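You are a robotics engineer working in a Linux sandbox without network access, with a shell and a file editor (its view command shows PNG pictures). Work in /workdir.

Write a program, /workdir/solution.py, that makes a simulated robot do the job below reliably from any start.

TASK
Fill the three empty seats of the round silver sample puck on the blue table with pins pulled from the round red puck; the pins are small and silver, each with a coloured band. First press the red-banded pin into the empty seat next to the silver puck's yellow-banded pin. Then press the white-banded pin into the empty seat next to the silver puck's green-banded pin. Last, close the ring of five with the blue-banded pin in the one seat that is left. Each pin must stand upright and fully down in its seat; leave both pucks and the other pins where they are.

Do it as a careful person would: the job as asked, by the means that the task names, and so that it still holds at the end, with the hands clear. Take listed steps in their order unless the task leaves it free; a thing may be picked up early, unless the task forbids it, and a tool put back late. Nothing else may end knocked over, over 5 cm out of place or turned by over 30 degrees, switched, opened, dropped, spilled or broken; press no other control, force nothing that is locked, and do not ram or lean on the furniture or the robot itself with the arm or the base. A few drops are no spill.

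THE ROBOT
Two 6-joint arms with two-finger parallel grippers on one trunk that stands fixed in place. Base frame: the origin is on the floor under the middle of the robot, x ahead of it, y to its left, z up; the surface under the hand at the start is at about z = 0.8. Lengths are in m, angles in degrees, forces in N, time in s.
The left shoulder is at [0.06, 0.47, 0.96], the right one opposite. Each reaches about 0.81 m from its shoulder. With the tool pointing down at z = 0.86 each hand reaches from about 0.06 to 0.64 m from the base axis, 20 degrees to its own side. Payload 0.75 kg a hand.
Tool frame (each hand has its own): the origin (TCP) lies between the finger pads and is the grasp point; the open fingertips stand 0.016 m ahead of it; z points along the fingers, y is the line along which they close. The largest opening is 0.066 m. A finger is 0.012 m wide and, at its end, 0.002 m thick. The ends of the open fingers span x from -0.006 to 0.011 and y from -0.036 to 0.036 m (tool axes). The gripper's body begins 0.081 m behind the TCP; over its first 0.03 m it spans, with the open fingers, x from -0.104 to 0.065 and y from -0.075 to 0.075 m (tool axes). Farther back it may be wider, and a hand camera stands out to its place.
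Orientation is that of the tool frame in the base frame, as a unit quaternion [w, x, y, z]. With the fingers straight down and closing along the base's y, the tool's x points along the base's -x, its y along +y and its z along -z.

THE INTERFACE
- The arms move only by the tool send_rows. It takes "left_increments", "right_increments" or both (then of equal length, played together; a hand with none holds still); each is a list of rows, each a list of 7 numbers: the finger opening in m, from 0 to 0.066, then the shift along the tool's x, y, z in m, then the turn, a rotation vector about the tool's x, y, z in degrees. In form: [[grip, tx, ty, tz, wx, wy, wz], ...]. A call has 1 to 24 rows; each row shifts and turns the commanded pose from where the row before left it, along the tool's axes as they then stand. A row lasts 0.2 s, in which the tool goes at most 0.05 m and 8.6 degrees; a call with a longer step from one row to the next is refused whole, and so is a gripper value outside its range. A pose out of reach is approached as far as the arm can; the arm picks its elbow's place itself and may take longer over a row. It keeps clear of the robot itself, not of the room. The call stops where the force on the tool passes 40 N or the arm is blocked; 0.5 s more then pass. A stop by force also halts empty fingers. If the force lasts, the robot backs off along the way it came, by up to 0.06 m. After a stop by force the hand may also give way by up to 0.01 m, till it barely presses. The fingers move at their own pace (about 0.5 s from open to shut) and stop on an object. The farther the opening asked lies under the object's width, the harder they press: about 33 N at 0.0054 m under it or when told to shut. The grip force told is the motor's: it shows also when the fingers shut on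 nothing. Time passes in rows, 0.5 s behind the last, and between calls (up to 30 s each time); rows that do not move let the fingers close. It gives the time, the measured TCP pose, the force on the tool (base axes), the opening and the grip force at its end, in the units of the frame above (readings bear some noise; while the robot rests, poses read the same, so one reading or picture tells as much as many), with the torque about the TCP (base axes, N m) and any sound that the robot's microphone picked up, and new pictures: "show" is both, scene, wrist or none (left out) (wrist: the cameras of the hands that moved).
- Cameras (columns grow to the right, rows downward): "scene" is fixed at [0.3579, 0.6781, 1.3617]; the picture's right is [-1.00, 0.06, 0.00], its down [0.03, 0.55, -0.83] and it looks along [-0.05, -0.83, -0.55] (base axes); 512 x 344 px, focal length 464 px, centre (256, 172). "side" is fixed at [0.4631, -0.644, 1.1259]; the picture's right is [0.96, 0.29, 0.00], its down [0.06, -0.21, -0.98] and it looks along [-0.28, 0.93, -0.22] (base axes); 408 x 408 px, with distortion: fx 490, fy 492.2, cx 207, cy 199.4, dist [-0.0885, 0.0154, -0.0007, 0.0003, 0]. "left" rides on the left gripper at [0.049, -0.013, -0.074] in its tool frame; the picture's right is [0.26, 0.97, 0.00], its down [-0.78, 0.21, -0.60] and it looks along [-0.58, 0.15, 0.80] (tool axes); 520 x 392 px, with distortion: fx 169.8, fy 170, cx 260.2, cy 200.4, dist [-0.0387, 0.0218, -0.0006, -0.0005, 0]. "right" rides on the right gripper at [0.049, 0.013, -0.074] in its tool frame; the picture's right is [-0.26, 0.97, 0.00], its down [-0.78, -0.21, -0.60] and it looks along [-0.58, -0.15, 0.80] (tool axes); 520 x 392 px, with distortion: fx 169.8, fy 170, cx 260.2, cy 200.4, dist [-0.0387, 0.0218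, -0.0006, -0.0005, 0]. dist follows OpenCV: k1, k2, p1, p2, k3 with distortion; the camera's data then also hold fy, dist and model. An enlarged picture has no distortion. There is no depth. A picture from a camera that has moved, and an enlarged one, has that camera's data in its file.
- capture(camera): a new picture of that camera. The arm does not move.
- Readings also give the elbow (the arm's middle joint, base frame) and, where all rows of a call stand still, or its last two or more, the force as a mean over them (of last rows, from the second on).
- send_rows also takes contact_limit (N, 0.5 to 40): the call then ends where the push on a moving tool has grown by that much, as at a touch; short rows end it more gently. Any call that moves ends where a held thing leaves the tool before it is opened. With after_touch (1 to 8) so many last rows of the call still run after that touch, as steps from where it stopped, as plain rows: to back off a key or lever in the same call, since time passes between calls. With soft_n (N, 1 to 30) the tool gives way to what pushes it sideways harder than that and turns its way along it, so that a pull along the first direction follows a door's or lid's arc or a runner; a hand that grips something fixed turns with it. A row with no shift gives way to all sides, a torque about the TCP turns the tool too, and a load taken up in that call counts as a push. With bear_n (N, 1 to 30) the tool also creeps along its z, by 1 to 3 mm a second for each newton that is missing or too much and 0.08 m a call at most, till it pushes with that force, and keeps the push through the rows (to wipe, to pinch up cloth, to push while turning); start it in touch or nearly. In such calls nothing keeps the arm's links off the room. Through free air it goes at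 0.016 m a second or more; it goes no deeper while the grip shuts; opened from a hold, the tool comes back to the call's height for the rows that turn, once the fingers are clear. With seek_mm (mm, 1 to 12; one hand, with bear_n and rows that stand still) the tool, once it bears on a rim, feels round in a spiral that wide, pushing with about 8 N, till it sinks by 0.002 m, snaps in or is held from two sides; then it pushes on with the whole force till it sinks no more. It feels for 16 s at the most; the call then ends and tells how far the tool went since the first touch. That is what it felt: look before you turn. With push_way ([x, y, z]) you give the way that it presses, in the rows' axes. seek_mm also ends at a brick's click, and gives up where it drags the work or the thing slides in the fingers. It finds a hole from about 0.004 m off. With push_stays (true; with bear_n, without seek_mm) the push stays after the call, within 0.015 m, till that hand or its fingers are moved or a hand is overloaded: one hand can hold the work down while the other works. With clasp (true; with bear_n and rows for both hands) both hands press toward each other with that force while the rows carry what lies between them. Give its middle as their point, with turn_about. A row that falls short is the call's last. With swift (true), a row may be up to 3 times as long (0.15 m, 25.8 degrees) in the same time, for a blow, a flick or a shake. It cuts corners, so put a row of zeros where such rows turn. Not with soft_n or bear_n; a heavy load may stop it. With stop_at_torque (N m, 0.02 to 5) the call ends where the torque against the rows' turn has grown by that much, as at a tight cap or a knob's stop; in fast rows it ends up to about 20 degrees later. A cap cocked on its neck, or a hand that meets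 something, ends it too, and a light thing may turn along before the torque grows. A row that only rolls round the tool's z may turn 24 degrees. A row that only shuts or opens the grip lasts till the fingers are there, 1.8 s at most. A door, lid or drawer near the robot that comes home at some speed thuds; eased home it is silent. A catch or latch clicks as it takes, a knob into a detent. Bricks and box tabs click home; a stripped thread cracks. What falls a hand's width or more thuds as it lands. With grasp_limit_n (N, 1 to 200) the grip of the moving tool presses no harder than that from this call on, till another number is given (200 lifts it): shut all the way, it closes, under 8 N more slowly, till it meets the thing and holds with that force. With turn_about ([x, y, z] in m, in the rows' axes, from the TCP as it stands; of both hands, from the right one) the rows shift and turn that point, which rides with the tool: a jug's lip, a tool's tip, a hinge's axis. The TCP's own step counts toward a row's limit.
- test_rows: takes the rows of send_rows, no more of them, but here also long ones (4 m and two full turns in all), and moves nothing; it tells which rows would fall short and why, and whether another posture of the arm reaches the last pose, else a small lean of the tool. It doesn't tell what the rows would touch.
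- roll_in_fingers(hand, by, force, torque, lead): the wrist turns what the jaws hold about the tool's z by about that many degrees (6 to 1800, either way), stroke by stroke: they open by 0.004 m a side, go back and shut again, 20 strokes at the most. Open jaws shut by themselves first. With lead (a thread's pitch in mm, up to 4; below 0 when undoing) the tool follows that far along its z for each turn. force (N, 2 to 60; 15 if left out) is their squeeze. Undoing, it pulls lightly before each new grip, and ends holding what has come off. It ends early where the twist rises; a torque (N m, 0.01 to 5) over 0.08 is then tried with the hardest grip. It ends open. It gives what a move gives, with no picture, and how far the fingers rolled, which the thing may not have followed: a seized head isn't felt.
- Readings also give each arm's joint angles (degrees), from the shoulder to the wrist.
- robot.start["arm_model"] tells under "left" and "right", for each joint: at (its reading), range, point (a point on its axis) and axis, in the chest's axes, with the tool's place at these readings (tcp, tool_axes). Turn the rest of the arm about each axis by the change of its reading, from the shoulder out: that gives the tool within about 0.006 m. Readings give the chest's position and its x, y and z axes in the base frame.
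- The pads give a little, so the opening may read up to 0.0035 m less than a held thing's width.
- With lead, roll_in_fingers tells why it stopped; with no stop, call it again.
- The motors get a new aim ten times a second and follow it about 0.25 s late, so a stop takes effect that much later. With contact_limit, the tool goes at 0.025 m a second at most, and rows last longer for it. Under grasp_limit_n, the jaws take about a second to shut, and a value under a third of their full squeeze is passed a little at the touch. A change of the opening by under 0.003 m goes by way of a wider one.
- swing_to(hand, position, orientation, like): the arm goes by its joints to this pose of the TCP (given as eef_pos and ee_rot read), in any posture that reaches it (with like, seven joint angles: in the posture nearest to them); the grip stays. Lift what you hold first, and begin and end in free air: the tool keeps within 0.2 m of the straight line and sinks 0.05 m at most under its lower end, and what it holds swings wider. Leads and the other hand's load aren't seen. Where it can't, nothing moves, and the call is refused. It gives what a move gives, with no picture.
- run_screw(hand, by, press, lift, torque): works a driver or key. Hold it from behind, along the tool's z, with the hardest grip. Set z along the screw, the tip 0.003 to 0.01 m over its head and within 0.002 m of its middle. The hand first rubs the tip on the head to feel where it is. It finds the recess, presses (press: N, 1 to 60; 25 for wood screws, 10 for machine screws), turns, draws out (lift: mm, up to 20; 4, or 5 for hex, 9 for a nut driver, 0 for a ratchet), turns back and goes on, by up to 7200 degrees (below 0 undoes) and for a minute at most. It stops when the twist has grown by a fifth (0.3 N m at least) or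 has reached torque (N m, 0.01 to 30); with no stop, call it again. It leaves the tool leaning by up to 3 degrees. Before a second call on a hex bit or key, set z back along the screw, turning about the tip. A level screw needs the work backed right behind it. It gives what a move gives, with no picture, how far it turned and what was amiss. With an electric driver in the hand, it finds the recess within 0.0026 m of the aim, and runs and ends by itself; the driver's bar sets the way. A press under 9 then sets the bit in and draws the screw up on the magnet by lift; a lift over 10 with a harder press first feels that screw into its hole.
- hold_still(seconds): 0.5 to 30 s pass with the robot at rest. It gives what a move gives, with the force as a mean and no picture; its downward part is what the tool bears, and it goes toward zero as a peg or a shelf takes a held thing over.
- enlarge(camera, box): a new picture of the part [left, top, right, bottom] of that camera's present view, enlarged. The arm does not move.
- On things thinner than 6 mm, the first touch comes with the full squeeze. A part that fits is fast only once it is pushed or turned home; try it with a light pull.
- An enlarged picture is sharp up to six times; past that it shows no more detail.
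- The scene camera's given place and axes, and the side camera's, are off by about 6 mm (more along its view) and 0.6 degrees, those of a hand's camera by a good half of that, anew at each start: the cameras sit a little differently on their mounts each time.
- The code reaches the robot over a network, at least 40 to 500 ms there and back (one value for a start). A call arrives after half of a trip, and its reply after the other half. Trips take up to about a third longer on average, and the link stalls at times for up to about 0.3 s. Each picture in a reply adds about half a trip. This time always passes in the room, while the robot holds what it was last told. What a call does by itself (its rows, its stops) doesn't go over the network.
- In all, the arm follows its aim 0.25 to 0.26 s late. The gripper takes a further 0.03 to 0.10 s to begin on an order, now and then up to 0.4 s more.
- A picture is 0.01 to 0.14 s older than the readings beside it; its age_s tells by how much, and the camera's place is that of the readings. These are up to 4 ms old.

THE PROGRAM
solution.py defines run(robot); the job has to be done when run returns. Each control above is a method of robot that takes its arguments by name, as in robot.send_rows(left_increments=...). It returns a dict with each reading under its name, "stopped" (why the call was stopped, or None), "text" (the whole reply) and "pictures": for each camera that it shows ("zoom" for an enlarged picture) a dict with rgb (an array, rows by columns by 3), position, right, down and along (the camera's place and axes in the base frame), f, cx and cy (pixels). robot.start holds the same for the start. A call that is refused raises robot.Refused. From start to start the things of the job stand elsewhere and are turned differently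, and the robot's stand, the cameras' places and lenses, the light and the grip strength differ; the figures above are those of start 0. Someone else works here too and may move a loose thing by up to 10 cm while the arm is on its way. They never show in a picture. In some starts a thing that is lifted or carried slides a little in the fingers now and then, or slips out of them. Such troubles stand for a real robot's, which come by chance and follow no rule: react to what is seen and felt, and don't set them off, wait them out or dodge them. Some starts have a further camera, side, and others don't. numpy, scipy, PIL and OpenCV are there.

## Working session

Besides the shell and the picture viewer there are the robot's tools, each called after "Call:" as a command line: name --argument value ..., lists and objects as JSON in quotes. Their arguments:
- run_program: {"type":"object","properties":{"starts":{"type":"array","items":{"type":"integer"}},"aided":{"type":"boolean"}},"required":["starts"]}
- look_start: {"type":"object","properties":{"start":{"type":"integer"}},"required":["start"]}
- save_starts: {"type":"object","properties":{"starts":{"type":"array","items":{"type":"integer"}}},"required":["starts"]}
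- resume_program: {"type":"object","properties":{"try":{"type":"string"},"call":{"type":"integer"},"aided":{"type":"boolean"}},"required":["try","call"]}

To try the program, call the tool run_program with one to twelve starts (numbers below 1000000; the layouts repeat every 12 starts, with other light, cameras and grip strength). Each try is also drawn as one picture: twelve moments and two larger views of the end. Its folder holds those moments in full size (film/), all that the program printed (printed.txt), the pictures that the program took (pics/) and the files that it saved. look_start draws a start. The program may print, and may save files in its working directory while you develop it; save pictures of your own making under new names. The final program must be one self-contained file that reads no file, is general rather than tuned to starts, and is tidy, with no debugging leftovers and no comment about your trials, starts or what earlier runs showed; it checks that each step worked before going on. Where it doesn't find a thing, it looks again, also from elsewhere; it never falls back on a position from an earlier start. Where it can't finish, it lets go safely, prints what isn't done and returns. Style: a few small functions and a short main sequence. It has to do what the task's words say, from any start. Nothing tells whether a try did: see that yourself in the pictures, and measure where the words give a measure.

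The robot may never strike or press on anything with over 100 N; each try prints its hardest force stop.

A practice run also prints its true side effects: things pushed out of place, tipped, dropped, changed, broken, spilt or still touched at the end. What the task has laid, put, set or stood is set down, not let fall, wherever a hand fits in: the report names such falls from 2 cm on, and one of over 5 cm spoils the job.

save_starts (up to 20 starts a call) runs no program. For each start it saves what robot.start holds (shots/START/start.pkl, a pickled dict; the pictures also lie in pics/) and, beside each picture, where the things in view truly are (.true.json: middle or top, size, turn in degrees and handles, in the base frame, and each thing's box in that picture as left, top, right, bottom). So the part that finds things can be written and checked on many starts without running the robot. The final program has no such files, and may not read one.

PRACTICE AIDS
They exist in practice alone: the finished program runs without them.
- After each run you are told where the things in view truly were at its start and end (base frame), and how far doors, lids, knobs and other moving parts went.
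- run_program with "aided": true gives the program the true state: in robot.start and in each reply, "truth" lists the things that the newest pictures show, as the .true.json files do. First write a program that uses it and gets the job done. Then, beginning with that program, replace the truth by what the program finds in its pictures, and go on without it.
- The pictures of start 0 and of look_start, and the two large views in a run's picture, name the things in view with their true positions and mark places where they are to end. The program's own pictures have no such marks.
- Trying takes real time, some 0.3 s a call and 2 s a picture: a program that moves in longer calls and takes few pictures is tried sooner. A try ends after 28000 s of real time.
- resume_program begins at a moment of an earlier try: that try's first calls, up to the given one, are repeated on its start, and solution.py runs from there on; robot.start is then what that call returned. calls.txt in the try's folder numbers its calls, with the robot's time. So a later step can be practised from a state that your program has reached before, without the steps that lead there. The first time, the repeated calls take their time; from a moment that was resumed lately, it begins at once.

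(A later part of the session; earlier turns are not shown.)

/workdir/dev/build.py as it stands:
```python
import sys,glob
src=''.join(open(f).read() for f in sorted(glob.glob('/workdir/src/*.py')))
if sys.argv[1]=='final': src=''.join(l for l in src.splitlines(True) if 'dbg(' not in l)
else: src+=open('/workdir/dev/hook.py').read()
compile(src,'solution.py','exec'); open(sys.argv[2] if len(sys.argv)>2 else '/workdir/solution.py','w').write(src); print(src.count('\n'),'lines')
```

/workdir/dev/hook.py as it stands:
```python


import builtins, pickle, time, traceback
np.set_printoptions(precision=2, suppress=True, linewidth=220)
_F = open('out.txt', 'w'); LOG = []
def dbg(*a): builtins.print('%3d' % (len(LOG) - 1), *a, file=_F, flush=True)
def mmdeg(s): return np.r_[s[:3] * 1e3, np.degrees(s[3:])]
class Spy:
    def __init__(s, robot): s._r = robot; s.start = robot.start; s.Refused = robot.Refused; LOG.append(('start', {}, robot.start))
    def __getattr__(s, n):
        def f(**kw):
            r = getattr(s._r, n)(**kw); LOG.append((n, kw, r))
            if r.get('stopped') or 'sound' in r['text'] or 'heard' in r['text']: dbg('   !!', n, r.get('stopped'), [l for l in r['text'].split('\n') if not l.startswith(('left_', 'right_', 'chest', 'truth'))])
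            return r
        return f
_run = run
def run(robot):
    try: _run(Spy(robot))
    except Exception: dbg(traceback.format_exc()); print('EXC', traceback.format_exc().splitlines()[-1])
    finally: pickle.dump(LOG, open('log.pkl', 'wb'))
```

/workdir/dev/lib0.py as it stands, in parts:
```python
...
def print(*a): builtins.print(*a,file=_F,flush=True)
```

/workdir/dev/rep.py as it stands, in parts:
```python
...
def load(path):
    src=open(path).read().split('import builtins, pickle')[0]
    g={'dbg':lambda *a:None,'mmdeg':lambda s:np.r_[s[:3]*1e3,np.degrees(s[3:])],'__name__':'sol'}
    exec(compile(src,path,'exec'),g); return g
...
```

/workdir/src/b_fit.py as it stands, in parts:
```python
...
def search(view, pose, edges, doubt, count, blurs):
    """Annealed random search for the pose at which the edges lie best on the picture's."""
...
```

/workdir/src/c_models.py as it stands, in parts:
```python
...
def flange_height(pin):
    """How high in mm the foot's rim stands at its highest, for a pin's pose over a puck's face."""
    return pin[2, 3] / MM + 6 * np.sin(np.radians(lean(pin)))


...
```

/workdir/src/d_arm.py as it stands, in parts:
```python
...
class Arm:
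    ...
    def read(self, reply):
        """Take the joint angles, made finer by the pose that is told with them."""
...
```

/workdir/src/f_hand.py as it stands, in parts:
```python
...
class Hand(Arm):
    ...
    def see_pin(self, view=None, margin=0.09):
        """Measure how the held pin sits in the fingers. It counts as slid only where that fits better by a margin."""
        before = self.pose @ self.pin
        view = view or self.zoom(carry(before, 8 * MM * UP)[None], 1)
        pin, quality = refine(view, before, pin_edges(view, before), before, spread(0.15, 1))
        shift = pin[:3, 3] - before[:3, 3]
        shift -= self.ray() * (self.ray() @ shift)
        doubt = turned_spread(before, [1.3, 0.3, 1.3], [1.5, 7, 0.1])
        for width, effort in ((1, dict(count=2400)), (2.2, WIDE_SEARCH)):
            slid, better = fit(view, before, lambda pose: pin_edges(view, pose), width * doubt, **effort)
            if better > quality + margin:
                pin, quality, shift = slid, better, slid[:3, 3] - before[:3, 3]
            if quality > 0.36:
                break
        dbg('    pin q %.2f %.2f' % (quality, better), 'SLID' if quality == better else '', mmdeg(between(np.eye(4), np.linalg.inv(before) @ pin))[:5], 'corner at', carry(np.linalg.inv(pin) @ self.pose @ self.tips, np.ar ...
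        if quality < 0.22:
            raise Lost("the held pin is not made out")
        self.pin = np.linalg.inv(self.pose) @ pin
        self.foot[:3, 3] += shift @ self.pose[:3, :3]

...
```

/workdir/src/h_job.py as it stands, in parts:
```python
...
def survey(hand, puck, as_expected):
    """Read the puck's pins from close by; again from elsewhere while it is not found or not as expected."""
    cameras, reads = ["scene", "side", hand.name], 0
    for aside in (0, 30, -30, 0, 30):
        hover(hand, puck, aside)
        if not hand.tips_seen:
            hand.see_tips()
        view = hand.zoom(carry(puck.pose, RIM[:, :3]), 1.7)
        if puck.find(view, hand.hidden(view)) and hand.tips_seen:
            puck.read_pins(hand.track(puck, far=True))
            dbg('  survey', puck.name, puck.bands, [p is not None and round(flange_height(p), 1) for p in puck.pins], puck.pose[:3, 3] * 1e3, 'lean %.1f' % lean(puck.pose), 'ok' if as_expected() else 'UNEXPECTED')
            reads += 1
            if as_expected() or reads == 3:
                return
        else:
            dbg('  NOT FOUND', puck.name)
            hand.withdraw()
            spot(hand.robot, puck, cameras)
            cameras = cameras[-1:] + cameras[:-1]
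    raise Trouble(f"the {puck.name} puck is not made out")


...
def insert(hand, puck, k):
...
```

```bash
cd /workdir && python3 - <<'E'
import sys; sys.path.insert(0,'/workdir/dev'); from ed import *
sub('h_job.py',"[p is not None and round(flange_height(p), 1) for p in puck.pins]","'rim %.1f' % max([0] + [flange_height(p) for p in puck.pins if p is not None])")
sub('f_hand.py',"'SLID' if quality == better else ''","'SLID' if quality == better and margin > 0 else ''")
E
cat > dev/judge.py <<'E'
import pickle,sys,glob,re,numpy as np
for run in sorted(sum((glob.glob('/workdir/runs/'+a+'*') for a in sys.argv[1:]),[]),key=lambda r:(r.split('/')[-1][:3],int(re.search(r'start(\d+)',r)[1]))):
    try: L=pickle.load(open(run+'/log.pkl','rb')); txt=open(run+'/out.txt').read()
    except Exception as e: print(run,e); continue
    T=[r['truth'] for _,_,r in L if r.get('truth')]; v='?'
    if T:
        first={}; last={}
        for t in T:
            for x in t:
                if 'puck' in x['name'] or x['name'].split()[0] in('red','white','blue'):
                    if not x['name'].startswith('seat'): first.setdefault(x['name'],x); last[x['name']]=x
        S=[t for t in T if sum(x['name'].startswith('seat') for x in t)==3][-1]; S=[np.array(x['top']) for x in S if x['name'].startswith('seat')]
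        ok=[]
        for c,s in zip(('red','white','blue'),S):
            p=last[c+' sample pin']; ok.append(np.linalg.norm((p['centre']-s)[:2])<.003 and abs(p['centre'][2]-.831)<.0006 and p['tilt']<3)
        v='OK  ' if all(ok) else 'FAIL'+str(ok)
        v+=' drift '+' '.join('%.0fmm/%.0f'%(np.linalg.norm(np.array(last[n]['centre'])-first[n]['centre'])*1e3,abs((last[n]['yaw']-first[n]['yaw']+180)%360-180)) for n in ('red sample puck','silver sample puck'))
    n=lambda s:len(re.findall(s,txt))
    print(run.split('/')[-1],v,'calls',len(L),'picks',n('== '),'press',n('pressed'),'anch',n('anchor'),'slid',n('SLID'),'unexp',n('UNEXP'),'notfound',n('NOT FOUND'),'stops',n('!!'),'| minq pin %s puck %s'%(min(re.findall(r'pin q (\S+)',txt),default=0),min(re.findall(r'fit \w+ q (\S+)',txt),default=0)),*re.findall(r'(?:Lost|Trouble|Error).*',txt))
E
python3 dev/judge.py 018; python3 dev/build.py dev
```

```text
018_start33 OK   drift 1mm/0 1mm/2 calls 157 picks 3 press 3 anch 3 slid 3 unexp 0 notfound 0 stops 0 | minq pin 0.46 puck 0.59
937 lines
```

Call:
run_program --starts '[34,35,36,37,38,39,40,41,42,43,44,31]' --aided true

```text
start 34: the program ran to its end; ended at 441 s after 197 calls; force stops 0; side effects: none; picture: runs/019_start34/film.png
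truly, at the start (base frame, m): red sample pin middle [0.457, -0.121, 0.831], turned -90.0 degrees; seat of the silver sample puck top [0.397, 0.057, 0.822], turned 126.0 degrees; white sample pin middle [0.437, -0.107, 0.831], turned -90.0 degrees; seat of the silver sample puck top [0.409, 0.095, 0.822], turned 126.0 degrees; blue sample pin middle [0.477, -0.107, 0.831], turned -90.0 degrees; seat of the silver sample puck top [0.417, 0.071, 0.822], turned 126.0 degrees; cream cable tag middle [0.368, -0.804, 0.834], turned to -0.0 degrees (shut -70.0, open 70.0); yellow cable tag middle [0.381, -0.798, 0.825], turned to 0.0 degrees (shut -70.0, open 70.0); ring lid middle [0.379, -0.968, 1.005], turned -90.0 degrees; round disc middle [0.379, -0.968, 1.023], turned -90.0 degrees; yellow sample pin middle [0.377, 0.071, 0.831], turned 126.0 degrees; green sample pin middle [0.385, 0.095, 0.831], turned 126.0 degrees; spot lamp lead middle [0.549, -0.741, 0.883]; right shutter lamp middle [0.549, -0.626, 0.885], turned -90.0 degrees; silver sample puck middle [0.397, 0.078, 0.812], turned 126.0 degrees; small spot lamp middle [0.598, -0.766, 0.943], turned -90.0 degrees
truly, at the end (base frame, m): red sample pin middle [0.4, 0.055, 0.831], turned -57.0 degrees; seat of the silver sample puck top [0.399, 0.054, 0.822], turned 127.0 degrees; white sample pin middle [0.412, 0.093, 0.831], turned -41.0 degrees; seat of the silver sample puck top [0.411, 0.092, 0.822], turned 127.0 degrees; blue sample pin middle [0.419, 0.069, 0.831], turned -74.0 degrees; seat of the silver sample puck top [0.419, 0.069, 0.822], turned 127.0 degrees; yellow sample pin middle [0.379, 0.069, 0.831], turned 127.0 degrees; green sample pin middle [0.386, 0.092, 0.831], turned 127.0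 degrees; silver sample puck middle [0.399, 0.075, 0.812], turned 127.0 degrees; yellow sample pin middle [0.445, -0.085, 0.831], turned -89.0 degrees; green sample pin middle [0.47, -0.085, 0.831], turned -89.0 degrees; red sample puck middle [0.458, -0.102, 0.812], turned -89.0 degrees; tool head middle [0.605, -0.254, 0.825], turned 147.0 degrees; left shutter button middle [0.738, 0.03, 0.863], slid to -0.0 (shut 0.0, open 0.003); right shutter button middle [0.738, -0.06, 0.863], slid to -0.0 (shut 0.0, open 0.003); x-ray off button middle [0.738, 0.12, 0.863], slid to -0.0 (shut 0.0, open 0.003)
truly, parts that move: cream cable tag turns from -70 (shut) to 70 (open) degrees: -0 at the start, -0 to -0 on the way, -0 at the end; yellow cable tag turns from -70 (shut) to 70 (open) degrees: 0 at the start, 0 to 0 on the way, 0 at the end; right mirror knob turns from -150 (shut) to 150 (open) degrees: 40 at the start, 40 to 40 on the way, 40 at the end; right shutter button slides from 0 (shut) to 3 (open) mm: -0 at the start, -0 to -0 on the way, -0 at the end; left shutter button slides from 0 (shut) to 3 (open) mm: -0 at the start, -0 to -0 on the way, -0 at the end; scan button slides from 0 (shut) to 3 (open) mm: -0 at the start, -0 to -0 on the way, -0 at the end; x-ray off button slides from 0 (shut) to 3 (open) mm: -0 at the start, -0 to -0 on the way, -0 at the end; x-ray start button slides from 0 (shut) to 3 (open) mm: -0 at the start, -0 to -0 on the way, -0 at the end

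start 35: the program ran to its end; ended at 310 s after 146 calls; force stops 0; side effects: none; picture: runs/019_start35/film.png
truly, at the start (base frame, m): red sample pin middle [0.435, -0.001, 0.831], turned -90.0 degrees; seat of the silver sample puck top [0.443, 0.224, 0.822], turned 22.0 degrees; white sample pin middle [0.415, 0.013, 0.831], turned -90.0 degrees; seat of the silver sample puck top [0.477, 0.203, 0.822], turned 22.0 degrees; blue sample pin middle [0.455, 0.013, 0.831], turned -90.0 degrees; seat of the silver sample puck top [0.452, 0.201, 0.822], turned 22.0 degrees; yellow sample pin middle [0.423, 0.037, 0.831], turned -90.0 degrees; green sample pin middle [0.447, 0.037, 0.831], turned -90.0 degrees; red sample puck middle [0.435, 0.02, 0.812], turned -90.0 degrees; yellow sample pin middle [0.462, 0.24, 0.831], turned 22.0 degrees; green sample pin middle [0.482, 0.227, 0.831], turned 22.0 degrees; silver sample puck middle [0.463, 0.219, 0.812], turned 22.0 degrees; tool head middle [0.655, -0.204, 0.825], turned 147.0 degrees
truly, at the end (base frame, m): red sample pin middle [0.443, 0.224, 0.831], turned -68.0 degrees; seat of the silver sample puck top [0.442, 0.224, 0.822], turned 22.0 degrees; white sample pin middle [0.476, 0.202, 0.831], turned -67.0 degrees; seat of the silver sample puck top [0.476, 0.203, 0.822], turned 22.0 degrees; blue sample pin middle [0.452, 0.202, 0.831], turned -71.0 degrees; seat of the silver sample puck top [0.451, 0.201, 0.822], turned 22.0 degrees; yellow sample pin middle [0.461, 0.24, 0.831], turned 22.0 degrees; green sample pin middle [0.482, 0.227, 0.831], turned 22.0 degrees; silver sample puck middle [0.463, 0.219, 0.812], turned 22.0 degrees; yellow sample pin middle [0.422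, 0.035, 0.831], turned -85.0 degrees; green sample pin middle [0.447, 0.037, 0.831], turned -85.0 degrees; red sample puck middle [0.436, 0.019, 0.812], turned -85.0 degrees; x-ray lamp middle [0.613, -0.5, 0.885], turned -90.0 degrees; table top drawer middle [0.486, 0.475, 0.646], slid to 0.0 (shut 0.0, open 0.34); right shutter lamp middle [0.599, -0.576, 0.885], turned -90.0 degrees; left shutter lamp middle [0.652, -0.423, 0.885], turned -90.0 degrees
truly, parts that move: table top drawer slides from 0 (shut) to 340 (open) mm: 0 at the start, 0 to 0 on the way, 0 at the end; x-ray start button slides from 0 (shut) to 3 (open) mm: -0 at the start, -0 to -0 on the way, -0 at the end; x-ray off button slides from 0 (shut) to 3 (open) mm: -0 at the start, -0 to -0 on the way, -0 at the end; left shutter button slides from 0 (shut) to 3 (open) mm: -0 at the start, -0 to -0 on the way, -0 at the end; right shutter button slides from 0 (shut) to 3 (open) mm: -0 at the start, -0 to -0 on the way, -0 at the end; scan button slides from 0 (shut) to 3 (open) mm: -0 at the start, -0 to -0 on the way, -0 at the end

start 36: the program ran to its end; ended at 362 s after 158 calls; force stops 0; side effects: none; picture: runs/019_start36/film.png
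truly, at the start (base frame, m): red sample pin middle [0.37, -0.071, 0.831], turned -90.0 degrees; seat of the silver sample puck top [0.456, 0.213, 0.822], turned -90.0 degrees; white sample pin middle [0.35, -0.057, 0.831], turned -90.0 degrees; seat of the silver sample puck top [0.424, 0.189, 0.822], turned -90.0 degrees; blue sample pin middle [0.39, -0.057, 0.831], turned -90.0 degrees; seat of the silver sample puck top [0.432, 0.213, 0.822], turned -90.0 degrees; yellow sample pin middle [0.358, -0.033, 0.831], turned -90.0 degrees; green sample pin middle [0.382, -0.033, 0.831], turned -90.0 degrees; red sample puck middle [0.37, -0.05, 0.812], turned -90.0 degrees; yellow sample pin middle [0.464, 0.189, 0.831], turned -90.0 degrees; green sample pin middle [0.444, 0.175, 0.831], turned -90.0 degrees; silver sample puck middle [0.444, 0.196, 0.812], turned -90.0 degrees; tool head middle [0.655, -0.204, 0.825], turned 147.0 degrees
truly, at the end (base frame, m): red sample pin middle [0.455, 0.215, 0.831], turned -61.0 degrees; seat of the silver sample puck top [0.454, 0.214, 0.822], turned -90.0 degrees; white sample pin middle [0.423, 0.19, 0.831], turned -63.0 degrees; seat of the silver sample puck top [0.422, 0.19, 0.822], turned -90.0 degrees; blue sample pin middle [0.43, 0.213, 0.831], turned -64.0 degrees; seat of the silver sample puck top [0.43, 0.214, 0.822], turned -90.0 degrees; green sample pin middle [0.442, 0.176, 0.831], turned -90.0 degrees; yellow sample pin middle [0.462, 0.191, 0.831], turned -90.0 degrees; silver sample puck middle [0.442, 0.197, 0.812], turned -90.0 degrees; yellow sample pin middle [0.357, -0.031, 0.831], turned -90.0 degrees; green sample pin middle [0.382, -0.031, 0.831], turned -90.0 degrees; red sample puck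 middle [0.369, -0.048, 0.812], turned -90.0 degrees; x-ray lamp middle [0.613, -0.5, 0.885], turned -90.0 degrees; right shutter lamp middle [0.599, -0.576, 0.885], turned -90.0 degrees; table top drawer middle [0.486, 0.475, 0.646], slid to 0.0 (shut 0.0, open 0.34); left shutter lamp middle [0.652, -0.423, 0.885], turned -90.0 degrees
truly, parts that move: yellow cable tag turns from -70 (shut) to 70 (open) degrees: 0 at the start, 0 to 0 on the way, 0 at the end; x-ray start button slides from 0 (shut) to 3 (open) mm: -0 at the start, -0 to -0 on the way, -0 at the end; x-ray off button slides from 0 (shut) to 3 (open) mm: -0 at the start, -0 to -0 on the way, -0 at the end; left shutter button slides from 0 (shut) to 3 (open) mm: -0 at the start, -0 to -0 on the way, -0 at the end; scan button slides from 0 (shut) to 3 (open) mm: -0 at the start, -0 to -0 on the way, -0 at the end; table top drawer slides from 0 (shut) to 340 (open) mm: 0 at the start, 0 to 0 on the way, 0 at the end; right shutter button slides from 0 (shut) to 3 (open) mm: -0 at the start, -0 to -0 on the way, -0 at the end

start 37: the program ran to its end; ended at 318 s after 154 calls; force stops 0; side effects: none; picture: runs/019_start37/film.png
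truly, at the start (base frame, m): red sample pin middle [0.485, -0.082, 0.831], turned -90.0 degrees; seat of the silver sample puck top [0.559, 0.055, 0.822], turned -23.0 degrees; white sample pin middle [0.465, -0.068, 0.831], turned -90.0 degrees; seat of the silver sample puck top [0.568, 0.016, 0.822], turned -23.0 degrees; blue sample pin middle [0.505, -0.068, 0.831], turned -90.0 degrees; seat of the silver sample puck top [0.55, 0.032, 0.822], turned -23.0 degrees; yellow sample pin middle [0.473, -0.044, 0.831], turned -90.0 degrees; green sample pin middle [0.497, -0.044, 0.831], turned -90.0 degrees; red sample puck middle [0.485, -0.061, 0.812], turned -90.0 degrees; yellow sample pin middle [0.584, 0.053, 0.831], turned -23.0 degrees; silver sample puck middle [0.57, 0.037, 0.812], turned -23.0 degrees; green sample pin middle [0.589, 0.029, 0.831], turned -23.0 degrees
truly, at the end (base frame, m): red sample pin middle [0.555, 0.055, 0.831], turned -119.0 degrees; seat of the silver sample puck top [0.556, 0.055, 0.822], turned -23.0 degrees; white sample pin middle [0.564, 0.015, 0.831], turned -89.0 degrees; seat of the silver sample puck top [0.565, 0.016, 0.822], turned -23.0 degrees; blue sample pin middle [0.546, 0.032, 0.831], turned -40.0 degrees; seat of the silver sample puck top [0.547, 0.032, 0.822], turned -23.0 degrees; yellow sample pin middle [0.581, 0.052, 0.831], turned -23.0 degrees; silver sample puck middle [0.567, 0.036, 0.812], turned -23.0 degrees; green sample pin middle [0.586, 0.028, 0.831], turned -23.0 degrees; green sample pin middle [0.498, -0.044, 0.831], turned -87.0 degrees; yellow sample pin middle [0.473, -0.046, 0.831], turned -87.0 degrees; red sample puck middle [0.486, -0.062, 0.812], turned -87.0 degrees;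 x-ray off button middle [0.838, 0.12, 0.863], slid to -0.0 (shut 0.0, open 0.003); left shutter button middle [0.838, 0.03, 0.863], slid to -0.0 (shut 0.0, open 0.003); x-ray start button middle [0.838, 0.21, 0.863], slid to -0.0 (shut 0.0, open 0.003); right shutter button middle [0.838, -0.06, 0.863], slid to -0.0 (shut 0.0, open 0.003)
truly, parts that move: x-ray off button slides from 0 (shut) to 3 (open) mm: -0 at the start, -0 to -0 on the way, -0 at the end; left shutter button slides from 0 (shut) to 3 (open) mm: -0 at the start, -0 to -0 on the way, -0 at the end; x-ray start button slides from 0 (shut) to 3 (open) mm: -0 at the start, -0 to -0 on the way, -0 at the end; right shutter button slides from 0 (shut) to 3 (open) mm: -0 at the start, -0 to -0 on the way, -0 at the end; scan button slides from 0 (shut) to 3 (open) mm: -0 at the start, -0 to -0 on the way, -0 at the end

start 38: the program ran to its end; ended at 419 s after 181 calls; force stops 0; side effects: none; picture: runs/019_start38/film.png
truly, at the start (base frame, m): red sample pin middle [0.385, -0.163, 0.831], turned -90.0 degrees; seat of the silver sample puck top [0.401, 0.146, 0.822], turned -127.0 degrees; white sample pin middle [0.365, -0.149, 0.831], turned -90.0 degrees; seat of the silver sample puck top [0.361, 0.147, 0.822], turned -127.0 degrees; blue sample pin middle [0.405, -0.149, 0.831], turned -90.0 degrees; seat of the silver sample puck top [0.381, 0.161, 0.822], turned -127.0 degrees; yellow sample pin middle [0.373, -0.125, 0.831], turned -90.0 degrees; green sample pin middle [0.397, -0.125, 0.831], turned -90.0 degrees; red sample puck middle [0.385, -0.142, 0.812], turned -90.0 degrees; green sample pin middle [0.368, 0.123, 0.831], turned -127.0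 degrees; yellow sample pin middle [0.393, 0.123, 0.831], turned -127.0 degrees; silver sample puck middle [0.381, 0.14, 0.812], turned -127.0 degrees; tool head middle [0.605, -0.254, 0.825], turned 147.0 degrees; scan button middle [0.738, -0.15, 0.863], slid to -0.0 (shut 0.0, open 0.003); right shutter button middle [0.738, -0.06, 0.863], slid to -0.0 (shut 0.0, open 0.003)
truly, at the end (base frame, m): red sample pin middle [0.402, 0.146, 0.831], turned -64.0 degrees; seat of the silver sample puck top [0.401, 0.146, 0.822], turned -127.0 degrees; white sample pin middle [0.362, 0.147, 0.831], turned -65.0 degrees; seat of the silver sample puck top [0.362, 0.147, 0.822], turned -127.0 degrees; blue sample pin middle [0.382, 0.161, 0.831], turned -83.0 degrees; seat of the silver sample puck top [0.382, 0.161, 0.822], turned -127.0 degrees; green sample pin middle [0.369, 0.123, 0.831], turned -127.0 degrees; silver sample puck middle [0.381, 0.14, 0.812], turned -127.0 degrees; yellow sample pin middle [0.394, 0.123, 0.831], turned -127.0 degrees; yellow sample pin middle [0.375, -0.124, 0.831], turned -92.0 degrees; x-ray lamp middle [0.563, -0.55, 0.885], turned -90.0 degrees; green sample pin middle [0.4, -0.125, 0.831], turned -92.0 degrees; left shutter lamp middle [0.602, -0.473, 0.885], turned -90.0 degrees; red sample puck middle [0.387, -0.142, 0.812], turned -92.0 degrees; right shutter lamp middle [0.549, -0.626, 0.885], turned -90.0 degrees; table top drawer middle [0.436, 0.425, 0.646], slid to 0.0 (shut 0.0, open 0.34)
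truly, parts that move: scan button slides from 0 (shut) to 3 (open) mm: -0 at the start, -0 to -0 on the way, -0 at the end; right shutter button slides from 0 (shut) to 3 (open) mm: -0 at the start, -0 to -0 on the way, -0 at the end; table top drawer slides from 0 (shut) to 340 (open) mm: 0 at the start, 0 to 0 on the way, 0 at the end; x-ray off button slides from 0 (shut) to 3 (open) mm: -0 at the start, -0 to -0 on the way, -0 at the end; x-ray start button slides from 0 (shut) to 3 (open) mm: -0 at the start, -0 to -0 on the way, -0 at the end; left shutter button slides from 0 (shut) to 3 (open) mm: -0 at the start, -0 to -0 on the way, -0 at the end

start 39: the program ran to its end; ended at 315 s after 148 calls; force stops 0; side effects: none; picture: runs/019_start39/film.png
truly, at the start (base frame, m): red sample pin middle [0.385, -0.32, 0.831], turned -90.0 degrees; seat of the silver sample puck top [0.532, -0.059, 0.822], turned -94.0 degrees; white sample pin middle [0.365, -0.305, 0.831], turned -90.0 degrees; seat of the silver sample puck top [0.498, -0.08, 0.822], turned -94.0 degrees; blue sample pin middle [0.405, -0.305, 0.831], turned -90.0 degrees; seat of the silver sample puck top [0.507, -0.057, 0.822], turned -94.0 degrees; green sample pin middle [0.516, -0.096, 0.831], turned -94.0 degrees; silver sample puck middle [0.518, -0.075, 0.812], turned -94.0 degrees; yellow sample pin middle [0.537, -0.083, 0.831], turned -94.0 degrees; yellow sample pin middle [0.373, -0.282, 0.831], turned -90.0 degrees; green sample pin middle [0.397, -0.282, 0.831], turned -90.0 degrees; red sample puck middle [0.385, -0.299, 0.812], turned -90.0 degrees; left shutter lamp middle [0.602, -0.523, 0.885], turned -90.0 degrees; tool head middle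 [0.605, -0.304, 0.825], turned 147.0 degrees; x-ray lamp middle [0.564, -0.6, 0.885], turned -90.0 degrees; left mirror knob middle [0.69, -0.537, 1.039], turned to 0.0 degrees (shut -150.0, open 150.0)
truly, at the end (base frame, m): red sample pin middle [0.53, -0.06, 0.831], turned -96.0 degrees; seat of the silver sample puck top [0.53, -0.06, 0.822], turned -94.0 degrees; white sample pin middle [0.497, -0.081, 0.831], turned -77.0 degrees; seat of the silver sample puck top [0.496, -0.081, 0.822], turned -94.0 degrees; blue sample pin middle [0.506, -0.057, 0.831], turned -75.0 degrees; seat of the silver sample puck top [0.506, -0.058, 0.822], turned -94.0 degrees; green sample pin middle [0.515, -0.097, 0.831], turned -94.0 degrees; yellow sample pin middle [0.536, -0.084, 0.831], turned -94.0 degrees; silver sample puck middle [0.517, -0.076, 0.812], turned -94.0 degrees; green sample pin middle [0.395, -0.283, 0.831], turned -88.0 degrees; yellow sample pin middle [0.37, -0.284, 0.831], turned -88.0 degrees; red sample puck middle [0.383, -0.3, 0.812], turned -88.0 degrees; tool head middle [0.605, -0.304, 0.825], turned 147.0 degrees; right shutter button middle [0.738, -0.11, 0.863], slid to -0.0 (shut 0.0, open 0.003); scan button middle [0.738, -0.2, 0.863], slid to -0.0 (shut 0.0, open 0.003); left shutter button middle [0.738, -0.02, 0.863], slid to -0.0 (shut 0.0, open 0.003)
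truly, parts that move: left mirror knob turns from -150 (shut) to 150 (open) degrees: 0 at the start, 0 to 0 on the way, 0 at the end; right shutter button slides from 0 (shut) to 3 (open) mm: -0 at the start, -0 to -0 on the way, -0 at the end; left shutter button slides from 0 (shut) to 3 (open) mm: -0 at the start, -0 to -0 on the way, -0 at the end; scan button slides from 0 (shut) to 3 (open) mm: -0 at the start, -0 to -0 on the way, -0 at the end; x-ray off button slides from 0 (shut) to 3 (open) mm: -0 at the start, -0 to -0 on the way, -0 at the end; cold stream switch turns from 0 (shut) to 90 (open) degrees: 90 at the start, 90 to 90 on the way, 90 at the end

start 40: the program ran to its end; ended at 328 s after 156 calls; force stops 0; side effects: none; picture: runs/019_start40/film.png
truly, at the start (base frame, m): red sample pin middle [0.435, 0.046, 0.831], turned -90.0 degrees; seat of the silver sample puck top [0.4, 0.173, 0.822], turned 26.0 degrees; white sample pin middle [0.415, 0.06, 0.831], turned -90.0 degrees; seat of the silver sample puck top [0.436, 0.154, 0.822], turned 26.0 degrees; blue sample pin middle [0.455, 0.06, 0.831], turned -90.0 degrees; seat of the silver sample puck top [0.411, 0.15, 0.822], turned 26.0 degrees; yellow sample pin middle [0.423, 0.084, 0.831], turned -90.0 degrees; red sample puck middle [0.435, 0.067, 0.812], turned -90.0 degrees; green sample pin middle [0.447, 0.084, 0.831], turned -90.0 degrees; yellow sample pin middle [0.418, 0.19, 0.831], turned 26.0 degrees; green sample pin middle [0.44, 0.178, 0.831], turned 26.0 degrees; silver sample puck middle [0.421, 0.169, 0.812], turned 26.0 degrees
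truly, at the end (base frame, m): red sample pin middle [0.4, 0.173, 0.831], turned -82.0 degrees; seat of the silver sample puck top [0.399, 0.173, 0.822], turned 26.0 degrees; white sample pin middle [0.435, 0.154, 0.831], turned -76.0 degrees; seat of the silver sample puck top [0.434, 0.154, 0.822], turned 26.0 degrees; blue sample pin middle [0.41, 0.151, 0.831], turned -83.0 degrees; seat of the silver sample puck top [0.41, 0.151, 0.822], turned 26.0 degrees; yellow sample pin middle [0.417, 0.19, 0.831], turned 26.0 degrees; green sample pin middle [0.439, 0.178, 0.831], turned 26.0 degrees; silver sample puck middle [0.42, 0.169, 0.812], turned 26.0 degrees; yellow sample pin middle [0.42, 0.085, 0.831], turned -87.0 degrees; green sample pin middle [0.445, 0.086, 0.831], turned -87.0 degrees; red sample puck middle [0.433, 0.069, 0.812], turned -87.0 degrees; table top drawer middle [0.486, 0.425, 0.646], slid to 0.0 (shut 0.0, open 0.34); x-ray lamp middle [0.613, -0.55, 0.885], turned -90.0 degrees; left shutter lamp middle [0.652, -0.473, 0.885], turned -90.0 degrees; right shutter lamp middle [0.599, -0.626, 0.885], turned -90.0 degrees
truly, parts that move: table top drawer slides from 0 (shut) to 340 (open) mm: 0 at the start, 0 to 0 on the way, 0 at the end; x-ray start button slides from 0 (shut) to 3 (open) mm: -0 at the start, -0 to -0 on the way, -0 at the end; x-ray off button slides from 0 (shut) to 3 (open) mm: -0 at the start, -0 to -0 on the way, -0 at the end; left shutter button slides from 0 (shut) to 3 (open) mm: -0 at the start, -0 to -0 on the way, -0 at the end; right shutter button slides from 0 (shut) to 3 (open) mm: -0 at the start, -0 to -0 on the way, -0 at the end

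start 41: the program ran to its end; ended at 326 s after 160 calls; force stops 0; side effects: none; picture: runs/019_start41/film.png
truly, at the start (base frame, m): red sample pin middle [0.485, 0.033, 0.831], turned -90.0 degrees; seat of the silver sample puck top [0.483, 0.245, 0.822], turned 100.0 degrees; white sample pin middle [0.465, 0.048, 0.831], turned -90.0 degrees; seat of the silver sample puck top [0.511, 0.274, 0.822], turned 100.0 degrees; blue sample pin middle [0.505, 0.048, 0.831], turned -90.0 degrees; seat of the silver sample puck top [0.507, 0.249, 0.822], turned 100.0 degrees; cream cable tag middle [0.468, -0.804, 0.834], turned to -0.0 degrees (shut -70.0, open 70.0); yellow sample pin middle [0.471, 0.267, 0.831], turned 100.0 degrees; yellow cable tag middle [0.481, -0.798, 0.825], turned to 0.0 degrees (shut -70.0, open 70.0); green sample pin middle [0.489, 0.285, 0.831], turned 100.0 degrees; right shutter lamp middle [0.649, -0.626, 0.885], turned -90.0 degrees; silver sample puck middle [0.492, 0.264, 0.812], turned 100.0 degrees; x-ray lamp middle [0.664, -0.55, 0.885], turned -90.0 degrees; spot lamp lead middle [0.649, -0.741, 0.883]; round disc middle [0.479, -0.968, 1.023], turned -90.0 degrees; ring lid middle [0.479, -0.968, 1.005], turned -90.0 degrees
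truly, at the end (base frame, m): red sample pin middle [0.483, 0.245, 0.831], turned -72.0 degrees; seat of the silver sample puck top [0.482, 0.244, 0.822], turned 100.0 degrees; white sample pin middle [0.509, 0.274, 0.831], turned -67.0 degrees; seat of the silver sample puck top [0.509, 0.273, 0.822], turned 100.0 degrees; blue sample pin middle [0.507, 0.249, 0.831], turned -71.0 degrees; seat of the silver sample puck top [0.506, 0.249, 0.822], turned 100.0 degrees; yellow sample pin middle [0.47, 0.266, 0.831], turned 100.0 degrees; green sample pin middle [0.487, 0.284, 0.831], turned 100.0 degrees; silver sample puck middle [0.491, 0.263, 0.812], turned 100.0 degrees; yellow sample pin middle [0.471, 0.073, 0.831], turned -89.0 degrees; green sample pin middle [0.496, 0.073, 0.831], turned -89.0 degrees; red sample puck middle [0.484, 0.056, 0.812], turned -89.0 degrees; table top drawer middle [0.536, 0.425, 0.646], slid to 0.0 (shut 0.0, open 0.34); x-ray start button middle [0.838, 0.21, 0.863], slid to -0.0 (shut 0.0, open 0.003); x-ray lamp middle [0.664, -0.55, 0.885], turned -90.0 degrees
truly, parts that move: cream cable tag turns from -70 (shut) to 70 (open) degrees: -0 at the start, -0 to -0 on the way, -0 at the end; yellow cable tag turns from -70 (shut) to 70 (open) degrees: 0 at the start, 0 to 0 on the way, 0 at the end; table top drawer slides from 0 (shut) to 340 (open) mm: 0 at the start, 0 to 0 on the way, 0 at the end; x-ray start button slides from 0 (shut) to 3 (open) mm: -0 at the start, -0 to -0 on the way, -0 at the end; x-ray off button slides from 0 (shut) to 3 (open) mm: -0 at the start, -0 to -0 on the way, -0 at the end; left shutter button slides from 0 (shut) to 3 (open) mm: -0 at the start, -0 to -0 on the way, -0 at the end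; right shutter button slides from 0 (shut) to 3 (open) mm: -0 at the start, -0 to -0 on the way, -0 at the end

start 42: the program ran to its end; ended at 327 s after 162 calls; force stops 0; side effects: none; picture: runs/019_start42/film.png
truly, at the start (base frame, m): red sample pin middle [0.385, -0.207, 0.831], turned -90.0 degrees; seat of the silver sample puck top [0.415, -0.028, 0.822], turned 81.0 degrees; white sample pin middle [0.365, -0.193, 0.831], turned -90.0 degrees; seat of the silver sample puck top [0.451, -0.01, 0.822], turned 81.0 degrees; blue sample pin middle [0.405, -0.193, 0.831], turned -90.0 degrees; seat of the silver sample puck top [0.44, -0.032, 0.822], turned 81.0 degrees; yellow sample pin middle [0.411, -0.004, 0.831], turned 81.0 degrees; green sample pin middle [0.433, 0.008, 0.831], turned 81.0 degrees; silver sample puck middle [0.43, -0.013, 0.812], turned 81.0 degrees; yellow sample pin middle [0.373, -0.169, 0.831], turned -90.0 degrees; green sample pin middle [0.397, -0.169, 0.831], turned -90.0 degrees; red sample puck middle [0.385, -0.186, 0.812], turned -90.0 degrees; x-ray off button middle [0.738, 0.07, 0.863], slid to -0.0 (shut 0.0, open 0.003); left shutter button middle [0.738, -0.02, 0.863], slid to -0.0 (shut 0.0, open 0.003); x-ray start button middle [0.738, 0.16, 0.863], slid to -0.0 (shut 0.0, open 0.003); tool head middle [0.605, -0.304, 0.825], turned 147.0 degrees
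truly, at the end (base frame, m): red sample pin middle [0.416, -0.029, 0.831], turned -75.0 degrees; seat of the silver sample puck top [0.416, -0.029, 0.822], turned 82.0 degrees; white sample pin middle [0.451, -0.011, 0.831], turned -81.0 degrees; seat of the silver sample puck top [0.451, -0.01, 0.822], turned 82.0 degrees; blue sample pin middle [0.441, -0.032, 0.831], turned -74.0 degrees; seat of the silver sample puck top [0.44, -0.033, 0.822], turned 82.0 degrees; yellow sample pin middle [0.412, -0.005, 0.831], turned 82.0 degrees; yellow sample pin middle [0.372, -0.171, 0.831], turned -88.0 degrees; green sample pin middle [0.397, -0.171, 0.831], turned -88.0 degrees; green sample pin middle [0.433, 0.007, 0.831], turned 82.0 degrees; silver sample puck middle [0.43, -0.014, 0.812], turned 82.0 degrees; red sample puck middle [0.385, -0.188, 0.812], turned -88.0 degrees; tool head middle [0.605, -0.304, 0.825], turned 147.0 degrees; right shutter button middle [0.738, -0.11, 0.863], slid to -0.0 (shut 0.0, open 0.003); left shutter button middle [0.738, -0.02, 0.863], slid to -0.0 (shut 0.0, open 0.003); scan button middle [0.738, -0.2, 0.863], slid to -0.0 (shut 0.0, open 0.003)
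truly, parts that move: x-ray off button slides from 0 (shut) to 3 (open) mm: -0 at the start, -0 to -0 on the way, -0 at the end; left shutter button slides from 0 (shut) to 3 (open) mm: -0 at the start, -0 to -0 on the way, -0 at the end; x-ray start button slides from 0 (shut) to 3 (open) mm: -0 at the start, -0 to -0 on the way, -0 at the end; right shutter button slides from 0 (shut) to 3 (open) mm: -0 at the start, -0 to -0 on the way, -0 at the end; scan button slides from 0 (shut) to 3 (open) mm: -0 at the start, -0 to -0 on the way, -0 at the end

start 43: the program ran to its end; ended at 370 s after 166 calls; force stops 0; side effects: none; picture: runs/019_start43/film.png
truly, at the start (base frame, m): red sample pin middle [0.613, -0.171, 0.831], turned -90.0 degrees; seat of the silver sample puck top [0.519, 0.098, 0.822], turned -10.0 degrees; white sample pin middle [0.593, -0.156, 0.831], turned -90.0 degrees; seat of the silver sample puck top [0.537, 0.062, 0.822], turned -10.0 degrees; blue sample pin middle [0.633, -0.156, 0.831], turned -90.0 degrees; seat of the silver sample puck top [0.515, 0.074, 0.822], turned -10.0 degrees; yellow sample pin middle [0.601, -0.133, 0.831], turned -90.0 degrees; red sample puck middle [0.613, -0.15, 0.812], turned -90.0 degrees; green sample pin middle [0.625, -0.133, 0.831], turned -90.0 degrees; yellow sample pin middle [0.544, 0.101, 0.831], turned -10.0 degrees; silver sample puck middle [0.534, 0.083, 0.812], turned -10.0 degrees; green sample pin middle [0.555, 0.079, 0.831], turned -10.0 degrees; tool head middle [0.705, -0.304, 0.825], turned 147.0 degrees
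truly, at the end (base frame, m): red sample pin middle [0.515, 0.094, 0.831], turned -110.0 degrees; seat of the silver sample puck top [0.515, 0.094, 0.822], turned -10.0 degrees; white sample pin middle [0.533, 0.057, 0.831], turned -56.0 degrees; seat of the silver sample puck top [0.533, 0.059, 0.822], turned -10.0 degrees; blue sample pin middle [0.511, 0.07, 0.831], turned -55.0 degrees; seat of the silver sample puck top [0.511, 0.07, 0.822], turned -10.0 degrees; green sample pin middle [0.55, 0.076, 0.831], turned -10.0 degrees; silver sample puck middle [0.53, 0.079, 0.812], turned -10.0 degrees; yellow sample pin middle [0.539, 0.098, 0.831], turned -10.0 degrees; yellow sample pin middle [0.602, -0.133, 0.831], turned -92.0 degrees; green sample pin middle [0.626, -0.134, 0.831], turned -92.0 degrees; red sample puck middle [0.613, -0.15, 0.812], turned -92.0 degrees; tool head middle [0.705, -0.304, 0.825], turned 147.0 degrees; left shutter button middle [0.838, -0.02, 0.863], slid to -0.0 (shut 0.0, open 0.003); x-ray off button middle [0.838, 0.07, 0.863], slid to -0.0 (shut 0.0, open 0.003); right shutter button middle [0.838, -0.11, 0.863], slid to -0.0 (shut 0.0, open 0.003)
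truly, parts that move: left shutter button slides from 0 (shut) to 3 (open) mm: -0 at the start, -0 to -0 on the way, -0 at the end; x-ray off button slides from 0 (shut) to 3 (open) mm: -0 at the start, -0 to -0 on the way, -0 at the end; right shutter button slides from 0 (shut) to 3 (open) mm: -0 at the start, -0 to -0 on the way, -0 at the end; x-ray start button slides from 0 (shut) to 3 (open) mm: -0 at the start, -0 to -0 on the way, -0 at the end; scan button slides from 0 (shut) to 3 (open) mm: -0 at the start, -0 to -0 on the way, -0 at the end; voltage dial turns from 0 (shut) to 270 (open) degrees: 270 at the start, 270 to 270 on the way, 270 at the end

start 44: the program ran to its end; ended at 351 s after 164 calls; force stops 0; side effects: none; picture: runs/019_start44/film.png
truly, at the start (base frame, m): red sample pin middle [0.485, -0.165, 0.831], turned -90.0 degrees; seat of the silver sample puck top [0.5, 0.045, 0.822], turned 66.0 degrees; white sample pin middle [0.465, -0.15, 0.831], turned -90.0 degrees; seat of the silver sample puck top [0.539, 0.054, 0.822], turned 66.0 degrees; blue sample pin middle [0.505, -0.15, 0.831], turned -90.0 degrees; seat of the silver sample puck top [0.523, 0.035, 0.822], turned 66.0 degrees; yellow sample pin middle [0.473, -0.127, 0.831], turned -90.0 degrees; green sample pin middle [0.497, -0.127, 0.831], turned -90.0 degrees; red sample puck middle [0.485, -0.144, 0.812], turned -90.0 degrees; yellow sample pin middle [0.502, 0.07, 0.831], turned 66.0 degrees; green sample pin middle [0.526, 0.075, 0.831], turned 66.0 degrees; silver sample puck middle [0.518, 0.056, 0.812], turned 66.0 degrees; tool head middle [0.705, -0.204, 0.825], turned 147.0 degrees; left shutter lamp middle [0.702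, -0.423, 0.885], turned -90.0 degrees
truly, at the end (base frame, m): red sample pin middle [0.5, 0.044, 0.831], turned -104.0 degrees; seat of the silver sample puck top [0.499, 0.044, 0.822], turned 66.0 degrees; white sample pin middle [0.537, 0.052, 0.831], turned -55.0 degrees; seat of the silver sample puck top [0.538, 0.052, 0.822], turned 66.0 degrees; blue sample pin middle [0.523, 0.035, 0.831], turned -56.0 degrees; seat of the silver sample puck top [0.522, 0.034, 0.822], turned 66.0 degrees; yellow sample pin middle [0.473, -0.126, 0.831], turned -91.0 degrees; green sample pin middle [0.498, -0.126, 0.831], turned -91.0 degrees; yellow sample pin middle [0.502, 0.068, 0.831], turned 66.0 degrees; silver sample puck middle [0.517, 0.054, 0.812], turned 66.0 degrees; green sample pin middle [0.526, 0.074, 0.831], turned 66.0 degrees; red sample puck middle [0.485, -0.143, 0.812], turned -91.0 degrees; tool head middle [0.705, -0.204, 0.825], turned 147.0 degrees; right shutter button middle [0.838, -0.01, 0.863], slid to -0.0 (shut 0.0, open 0.003); scan button middle [0.838, -0.1, 0.863], slid to -0.0 (shut 0.0, open 0.003); left shutter button middle [0.838, 0.08, 0.863], slid to -0.0 (shut 0.0, open 0.003)
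truly, parts that move: right shutter button slides from 0 (shut) to 3 (open) mm: -0 at the start, -0 to -0 on the way, -0 at the end; left shutter button slides from 0 (shut) to 3 (open) mm: -0 at the start, -0 to -0 on the way, -0 at the end; scan button slides from 0 (shut) to 3 (open) mm: -0 at the start, -0 to -0 on the way, -0 at the end; x-ray off button slides from 0 (shut) to 3 (open) mm: -0 at the start, -0 to -0 on the way, -0 at the end

start 31: the program ran to its end; ended at 373 s after 149 calls; force stops 0; side effects: none; picture: runs/019_start31/film.png
truly, at the start (base frame, m): red sample pin middle [0.613, -0.171, 0.831], turned -90.0 degrees; seat of the silver sample puck top [0.519, 0.098, 0.822], turned -10.0 degrees; white sample pin middle [0.593, -0.156, 0.831], turned -90.0 degrees; seat of the silver sample puck top [0.537, 0.062, 0.822], turned -10.0 degrees; blue sample pin middle [0.633, -0.156, 0.831], turned -90.0 degrees; seat of the silver sample puck top [0.515, 0.074, 0.822], turned -10.0 degrees; yellow sample pin middle [0.544, 0.101, 0.831], turned -10.0 degrees; silver sample puck middle [0.534, 0.083, 0.812], turned -10.0 degrees; green sample pin middle [0.555, 0.079, 0.831], turned -10.0 degrees; yellow sample pin middle [0.601, -0.133, 0.831], turned -90.0 degrees; green sample pin middle [0.625, -0.133, 0.831], turned -90.0 degrees; red sample puck middle [0.613, -0.15, 0.812], turned -90.0 degrees
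truly, at the end (base frame, m): red sample pin middle [0.521, 0.097, 0.831], turned -96.0 degrees; seat of the silver sample puck top [0.52, 0.096, 0.822], turned -10.0 degrees; white sample pin middle [0.538, 0.061, 0.831], turned -38.0 degrees; seat of the silver sample puck top [0.538, 0.061, 0.822], turned -10.0 degrees; blue sample pin middle [0.517, 0.072, 0.831], turned -47.0 degrees; seat of the silver sample puck top [0.516, 0.072, 0.822], turned -10.0 degrees; green sample pin middle [0.556, 0.078, 0.831], turned -10.0 degrees; silver sample puck middle [0.535, 0.081, 0.812], turned -10.0 degrees; yellow sample pin middle [0.545, 0.1, 0.831], turned -10.0 degrees; yellow sample pin middle [0.599, -0.135, 0.831], turned -89.0 degrees; green sample pin middle [0.624, -0.134, 0.831], turned -89.0 degrees; red sample puck middle [0.612, -0.152, 0.812], turned -89.0 degrees; tool head middle [0.705, -0.304, 0.825], turned 147.0 degrees; left shutter button middle [0.838, -0.02, 0.863], slid to -0.0 (shut 0.0, open 0.003); x-ray off button middle [0.838, 0.07, 0.863], slid to -0.0 (shut 0.0, open 0.003); right shutter button middle [0.838, -0.11, 0.863], slid to -0.0 (shut 0.0, open 0.003)
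truly, parts that move: left shutter button slides from 0 (shut) to 3 (open) mm: -0 at the start, -0 to -0 on the way, -0 at the end; x-ray off button slides from 0 (shut) to 3 (open) mm: -0 at the start, -0 to -0 on the way, -0 at the end; right shutter button slides from 0 (shut) to 3 (open) mm: -0 at the start, -0 to -0 on the way, -0 at the end; x-ray start button slides from 0 (shut) to 3 (open) mm: -0 at the start, -0 to -0 on the way, -0 at the end; scan button slides from 0 (shut) to 3 (open) mm: -0 at the start, -0 to -0 on the way, -0 at the end; table top drawer slides from 0 (shut) to 340 (open) mm: 0 at the start, 0 to 0 on the way, 0 at the end; voltage dial turns from 0 (shut) to 270 (open) degrees: 270 at the start, 270 to 270 on the way, 270 at the end
```

```bash
cd /workdir && cp solution.py dev/sol019.py && cp -r src /tmp/src_019 && python3 dev/judge.py 019; grep -h SLID runs/019*/out.txt | cut -c1-140; grep -h "pressed" runs/019*/out.txt | awk '{print $NF}' | sort -n | tr '\n' ' '; echo; grep -h "survey" runs/019*/out.txt | grep -o 'rim [-0-9.]*' | sort -k2 -n | tail -4; grep -h tips runs/019*/out.txt | cut -c1-60
```

```text
019_start31 OK   drift 2mm/1 2mm/0 calls 150 picks 3 press 4 anch 4 slid 1 unexp 0 notfound 0 stops 0 | minq pin 0.36 puck 0.50
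019_start34 OK   drift 2mm/1 4mm/1 calls 198 picks 4 press 4 anch 3 slid 0 unexp 3 notfound 0 stops 0 | minq pin 0.42 puck 0.56
019_start35 OK   drift 1mm/5 0mm/0 calls 147 picks 3 press 3 anch 3 slid 0 unexp 0 notfound 0 stops 0 | minq pin 0.44 puck 0.51
019_start36 OK   drift 2mm/0 2mm/0 calls 159 picks 3 press 3 anch 3 slid 0 unexp 0 notfound 0 stops 0 | minq pin 0.42 puck 0.58
019_start37 OK   drift 1mm/3 3mm/0 calls 155 picks 3 press 4 anch 4 slid 1 unexp 0 notfound 0 stops 0 | minq pin 0.41 puck 0.47
019_start38 OK   drift 2mm/2 0mm/0 calls 182 picks 3 press 3 anch 3 slid 2 unexp 0 notfound 6 stops 0 | minq pin 0.41 puck 0.44
019_start39 OK   drift 2mm/2 1mm/0 calls 149 picks 3 press 4 anch 4 slid 0 unexp 0 notfound 0 stops 0 | minq pin 0.39 puck 0.55
019_start40 OK   drift 3mm/3 1mm/0 calls 157 picks 3 press 3 anch 3 slid 0 unexp 0 notfound 0 stops 0 | minq pin 0.48 puck 0.60
019_start41 OK   drift 2mm/1 1mm/0 calls 161 picks 3 press 3 anch 3 slid 0 unexp 0 notfound 0 stops 0 | minq pin 0.42 puck 0.51
019_start42 OK   drift 2mm/2 1mm/1 calls 163 picks 3 press 3 anch 3 slid 1 unexp 0 notfound 0 stops 0 | minq pin 0.47 puck 0.58
019_start43 OK   drift 0mm/2 6mm/0 calls 167 picks 3 press 5 anch 5 slid 2 unexp 0 notfound 0 stops 0 | minq pin 0.45 puck 0.49
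019_start44 OK   drift 1mm/1 2mm/0 calls 165 picks 3 press 3 anch 3 slid 1 unexp 0 notfound 0 stops 0 | minq pin 0.39 puck 0.47
 32     pin q 0.56 0.56 SLID [ 0.24 -0.6  -0.57 -2.05  0.54] corner at [ 0.84 -0.08  2.87] lean 1.8 gap 0.0092
120     pin q 0.63 0.63 SLID [ 0.21  0.16 -0.96  0.56  0.08] corner at [ 0.32 -0.06  3.65] lean 0.7 gap 0.0092
 47     pin q 0.58 0.58 SLID [ 0.3   0.16 -1.12  0.26 -0.23] corner at [-0.2  -0.16  4.45] lean 1.4 gap 0.0092
153     pin q 0.65 0.65 SLID [ 0.55  0.06 -1.31  0.7   1.81] corner at [-0.88 -0.19  5.37] lean 2.4 gap 0.0092
138     pin q 0.57 0.57 SLID [-0.3   0.04 -1.72  0.24 -0.52] corner at [-0.77 -0.05  3.83] lean 2.2 gap 0.0096
 34     pin q 0.62 0.62 SLID [ 0.07 -0.18 -1.54 -0.46  0.54] corner at [-0.9   0.09  4.35] lean 1.9 gap 0.0094
149     pin q 0.57 0.57 SLID [-0.5   0.06 -0.96 -0.11  0.29] corner at [-0.31  0.17  4.05] lean 3.6 gap 0.0092
142     pin q 0.60 0.60 SLID [-0.56 -0.02 -1.48  0.18  1.75] corner at [-0.5   0.17  4.65] lean 2.2 gap 0.0094
-0.60 -0.53 -0.50 -0.45 -0.43 -0.42 -0.36 -0.34 -0.34 -0.33 -0.32 -0.29 -0.28 -0.26 -0.25 -0.24 -0.20 -0.18 -0.14 -0.11 -0.08 -0.07 -0.06 -0.04 -0.04 -0.00 0.01 0.09 0.10 0.23 0.24 0.29 0.45 0.47 0.48 1.26 1.59 2.55 2.86 2.86 2.93 3.28 
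rim 0.3
rim 3.2
rim 3.3
rim 3.3
  7   tips 0.90 [ 6.56 -3.07 -5.19  0.05 -0.03 -0.1 ]
  8   tips 0.90 [-0.34 -0.39  0.03  0.05 -0.02 -0.11]
  7   tips 0.91 [ 0.21 -2.06 -2.34  0.02 -0.   -0.03]
  7   tips 0.95 [ 6.78  5.73  3.1  -0.08 -0.02  0.17]
  7   tips 0.94 [ 3.37 -1.92 -4.2  -0.02 -0.03 -0.01]
  7   tips 0.96 [ 1.83  1.54 -2.53 -0.1   0.02  0.13]
  7   tips 0.78 [ 3.53 -0.61 -0.87  0.08  0.01 -0.13]
  7   tips 0.87 [ 2.96  0.84  0.74  0.04  0.   -0.02]
  7   tips 0.87 [-0.92 -0.57 -3.35 -0.13  0.01  0.2 ]
  7   tips 0.95 [-0.6   1.5   0.83 -0.03  0.02  0.02]
  7   tips 0.90 [-4.39 -3.4  -2.67  0.08 -0.02 -0.11]
  7   tips 0.92 [-1.51  2.98  1.95 -0.14  0.02  0.13]
```

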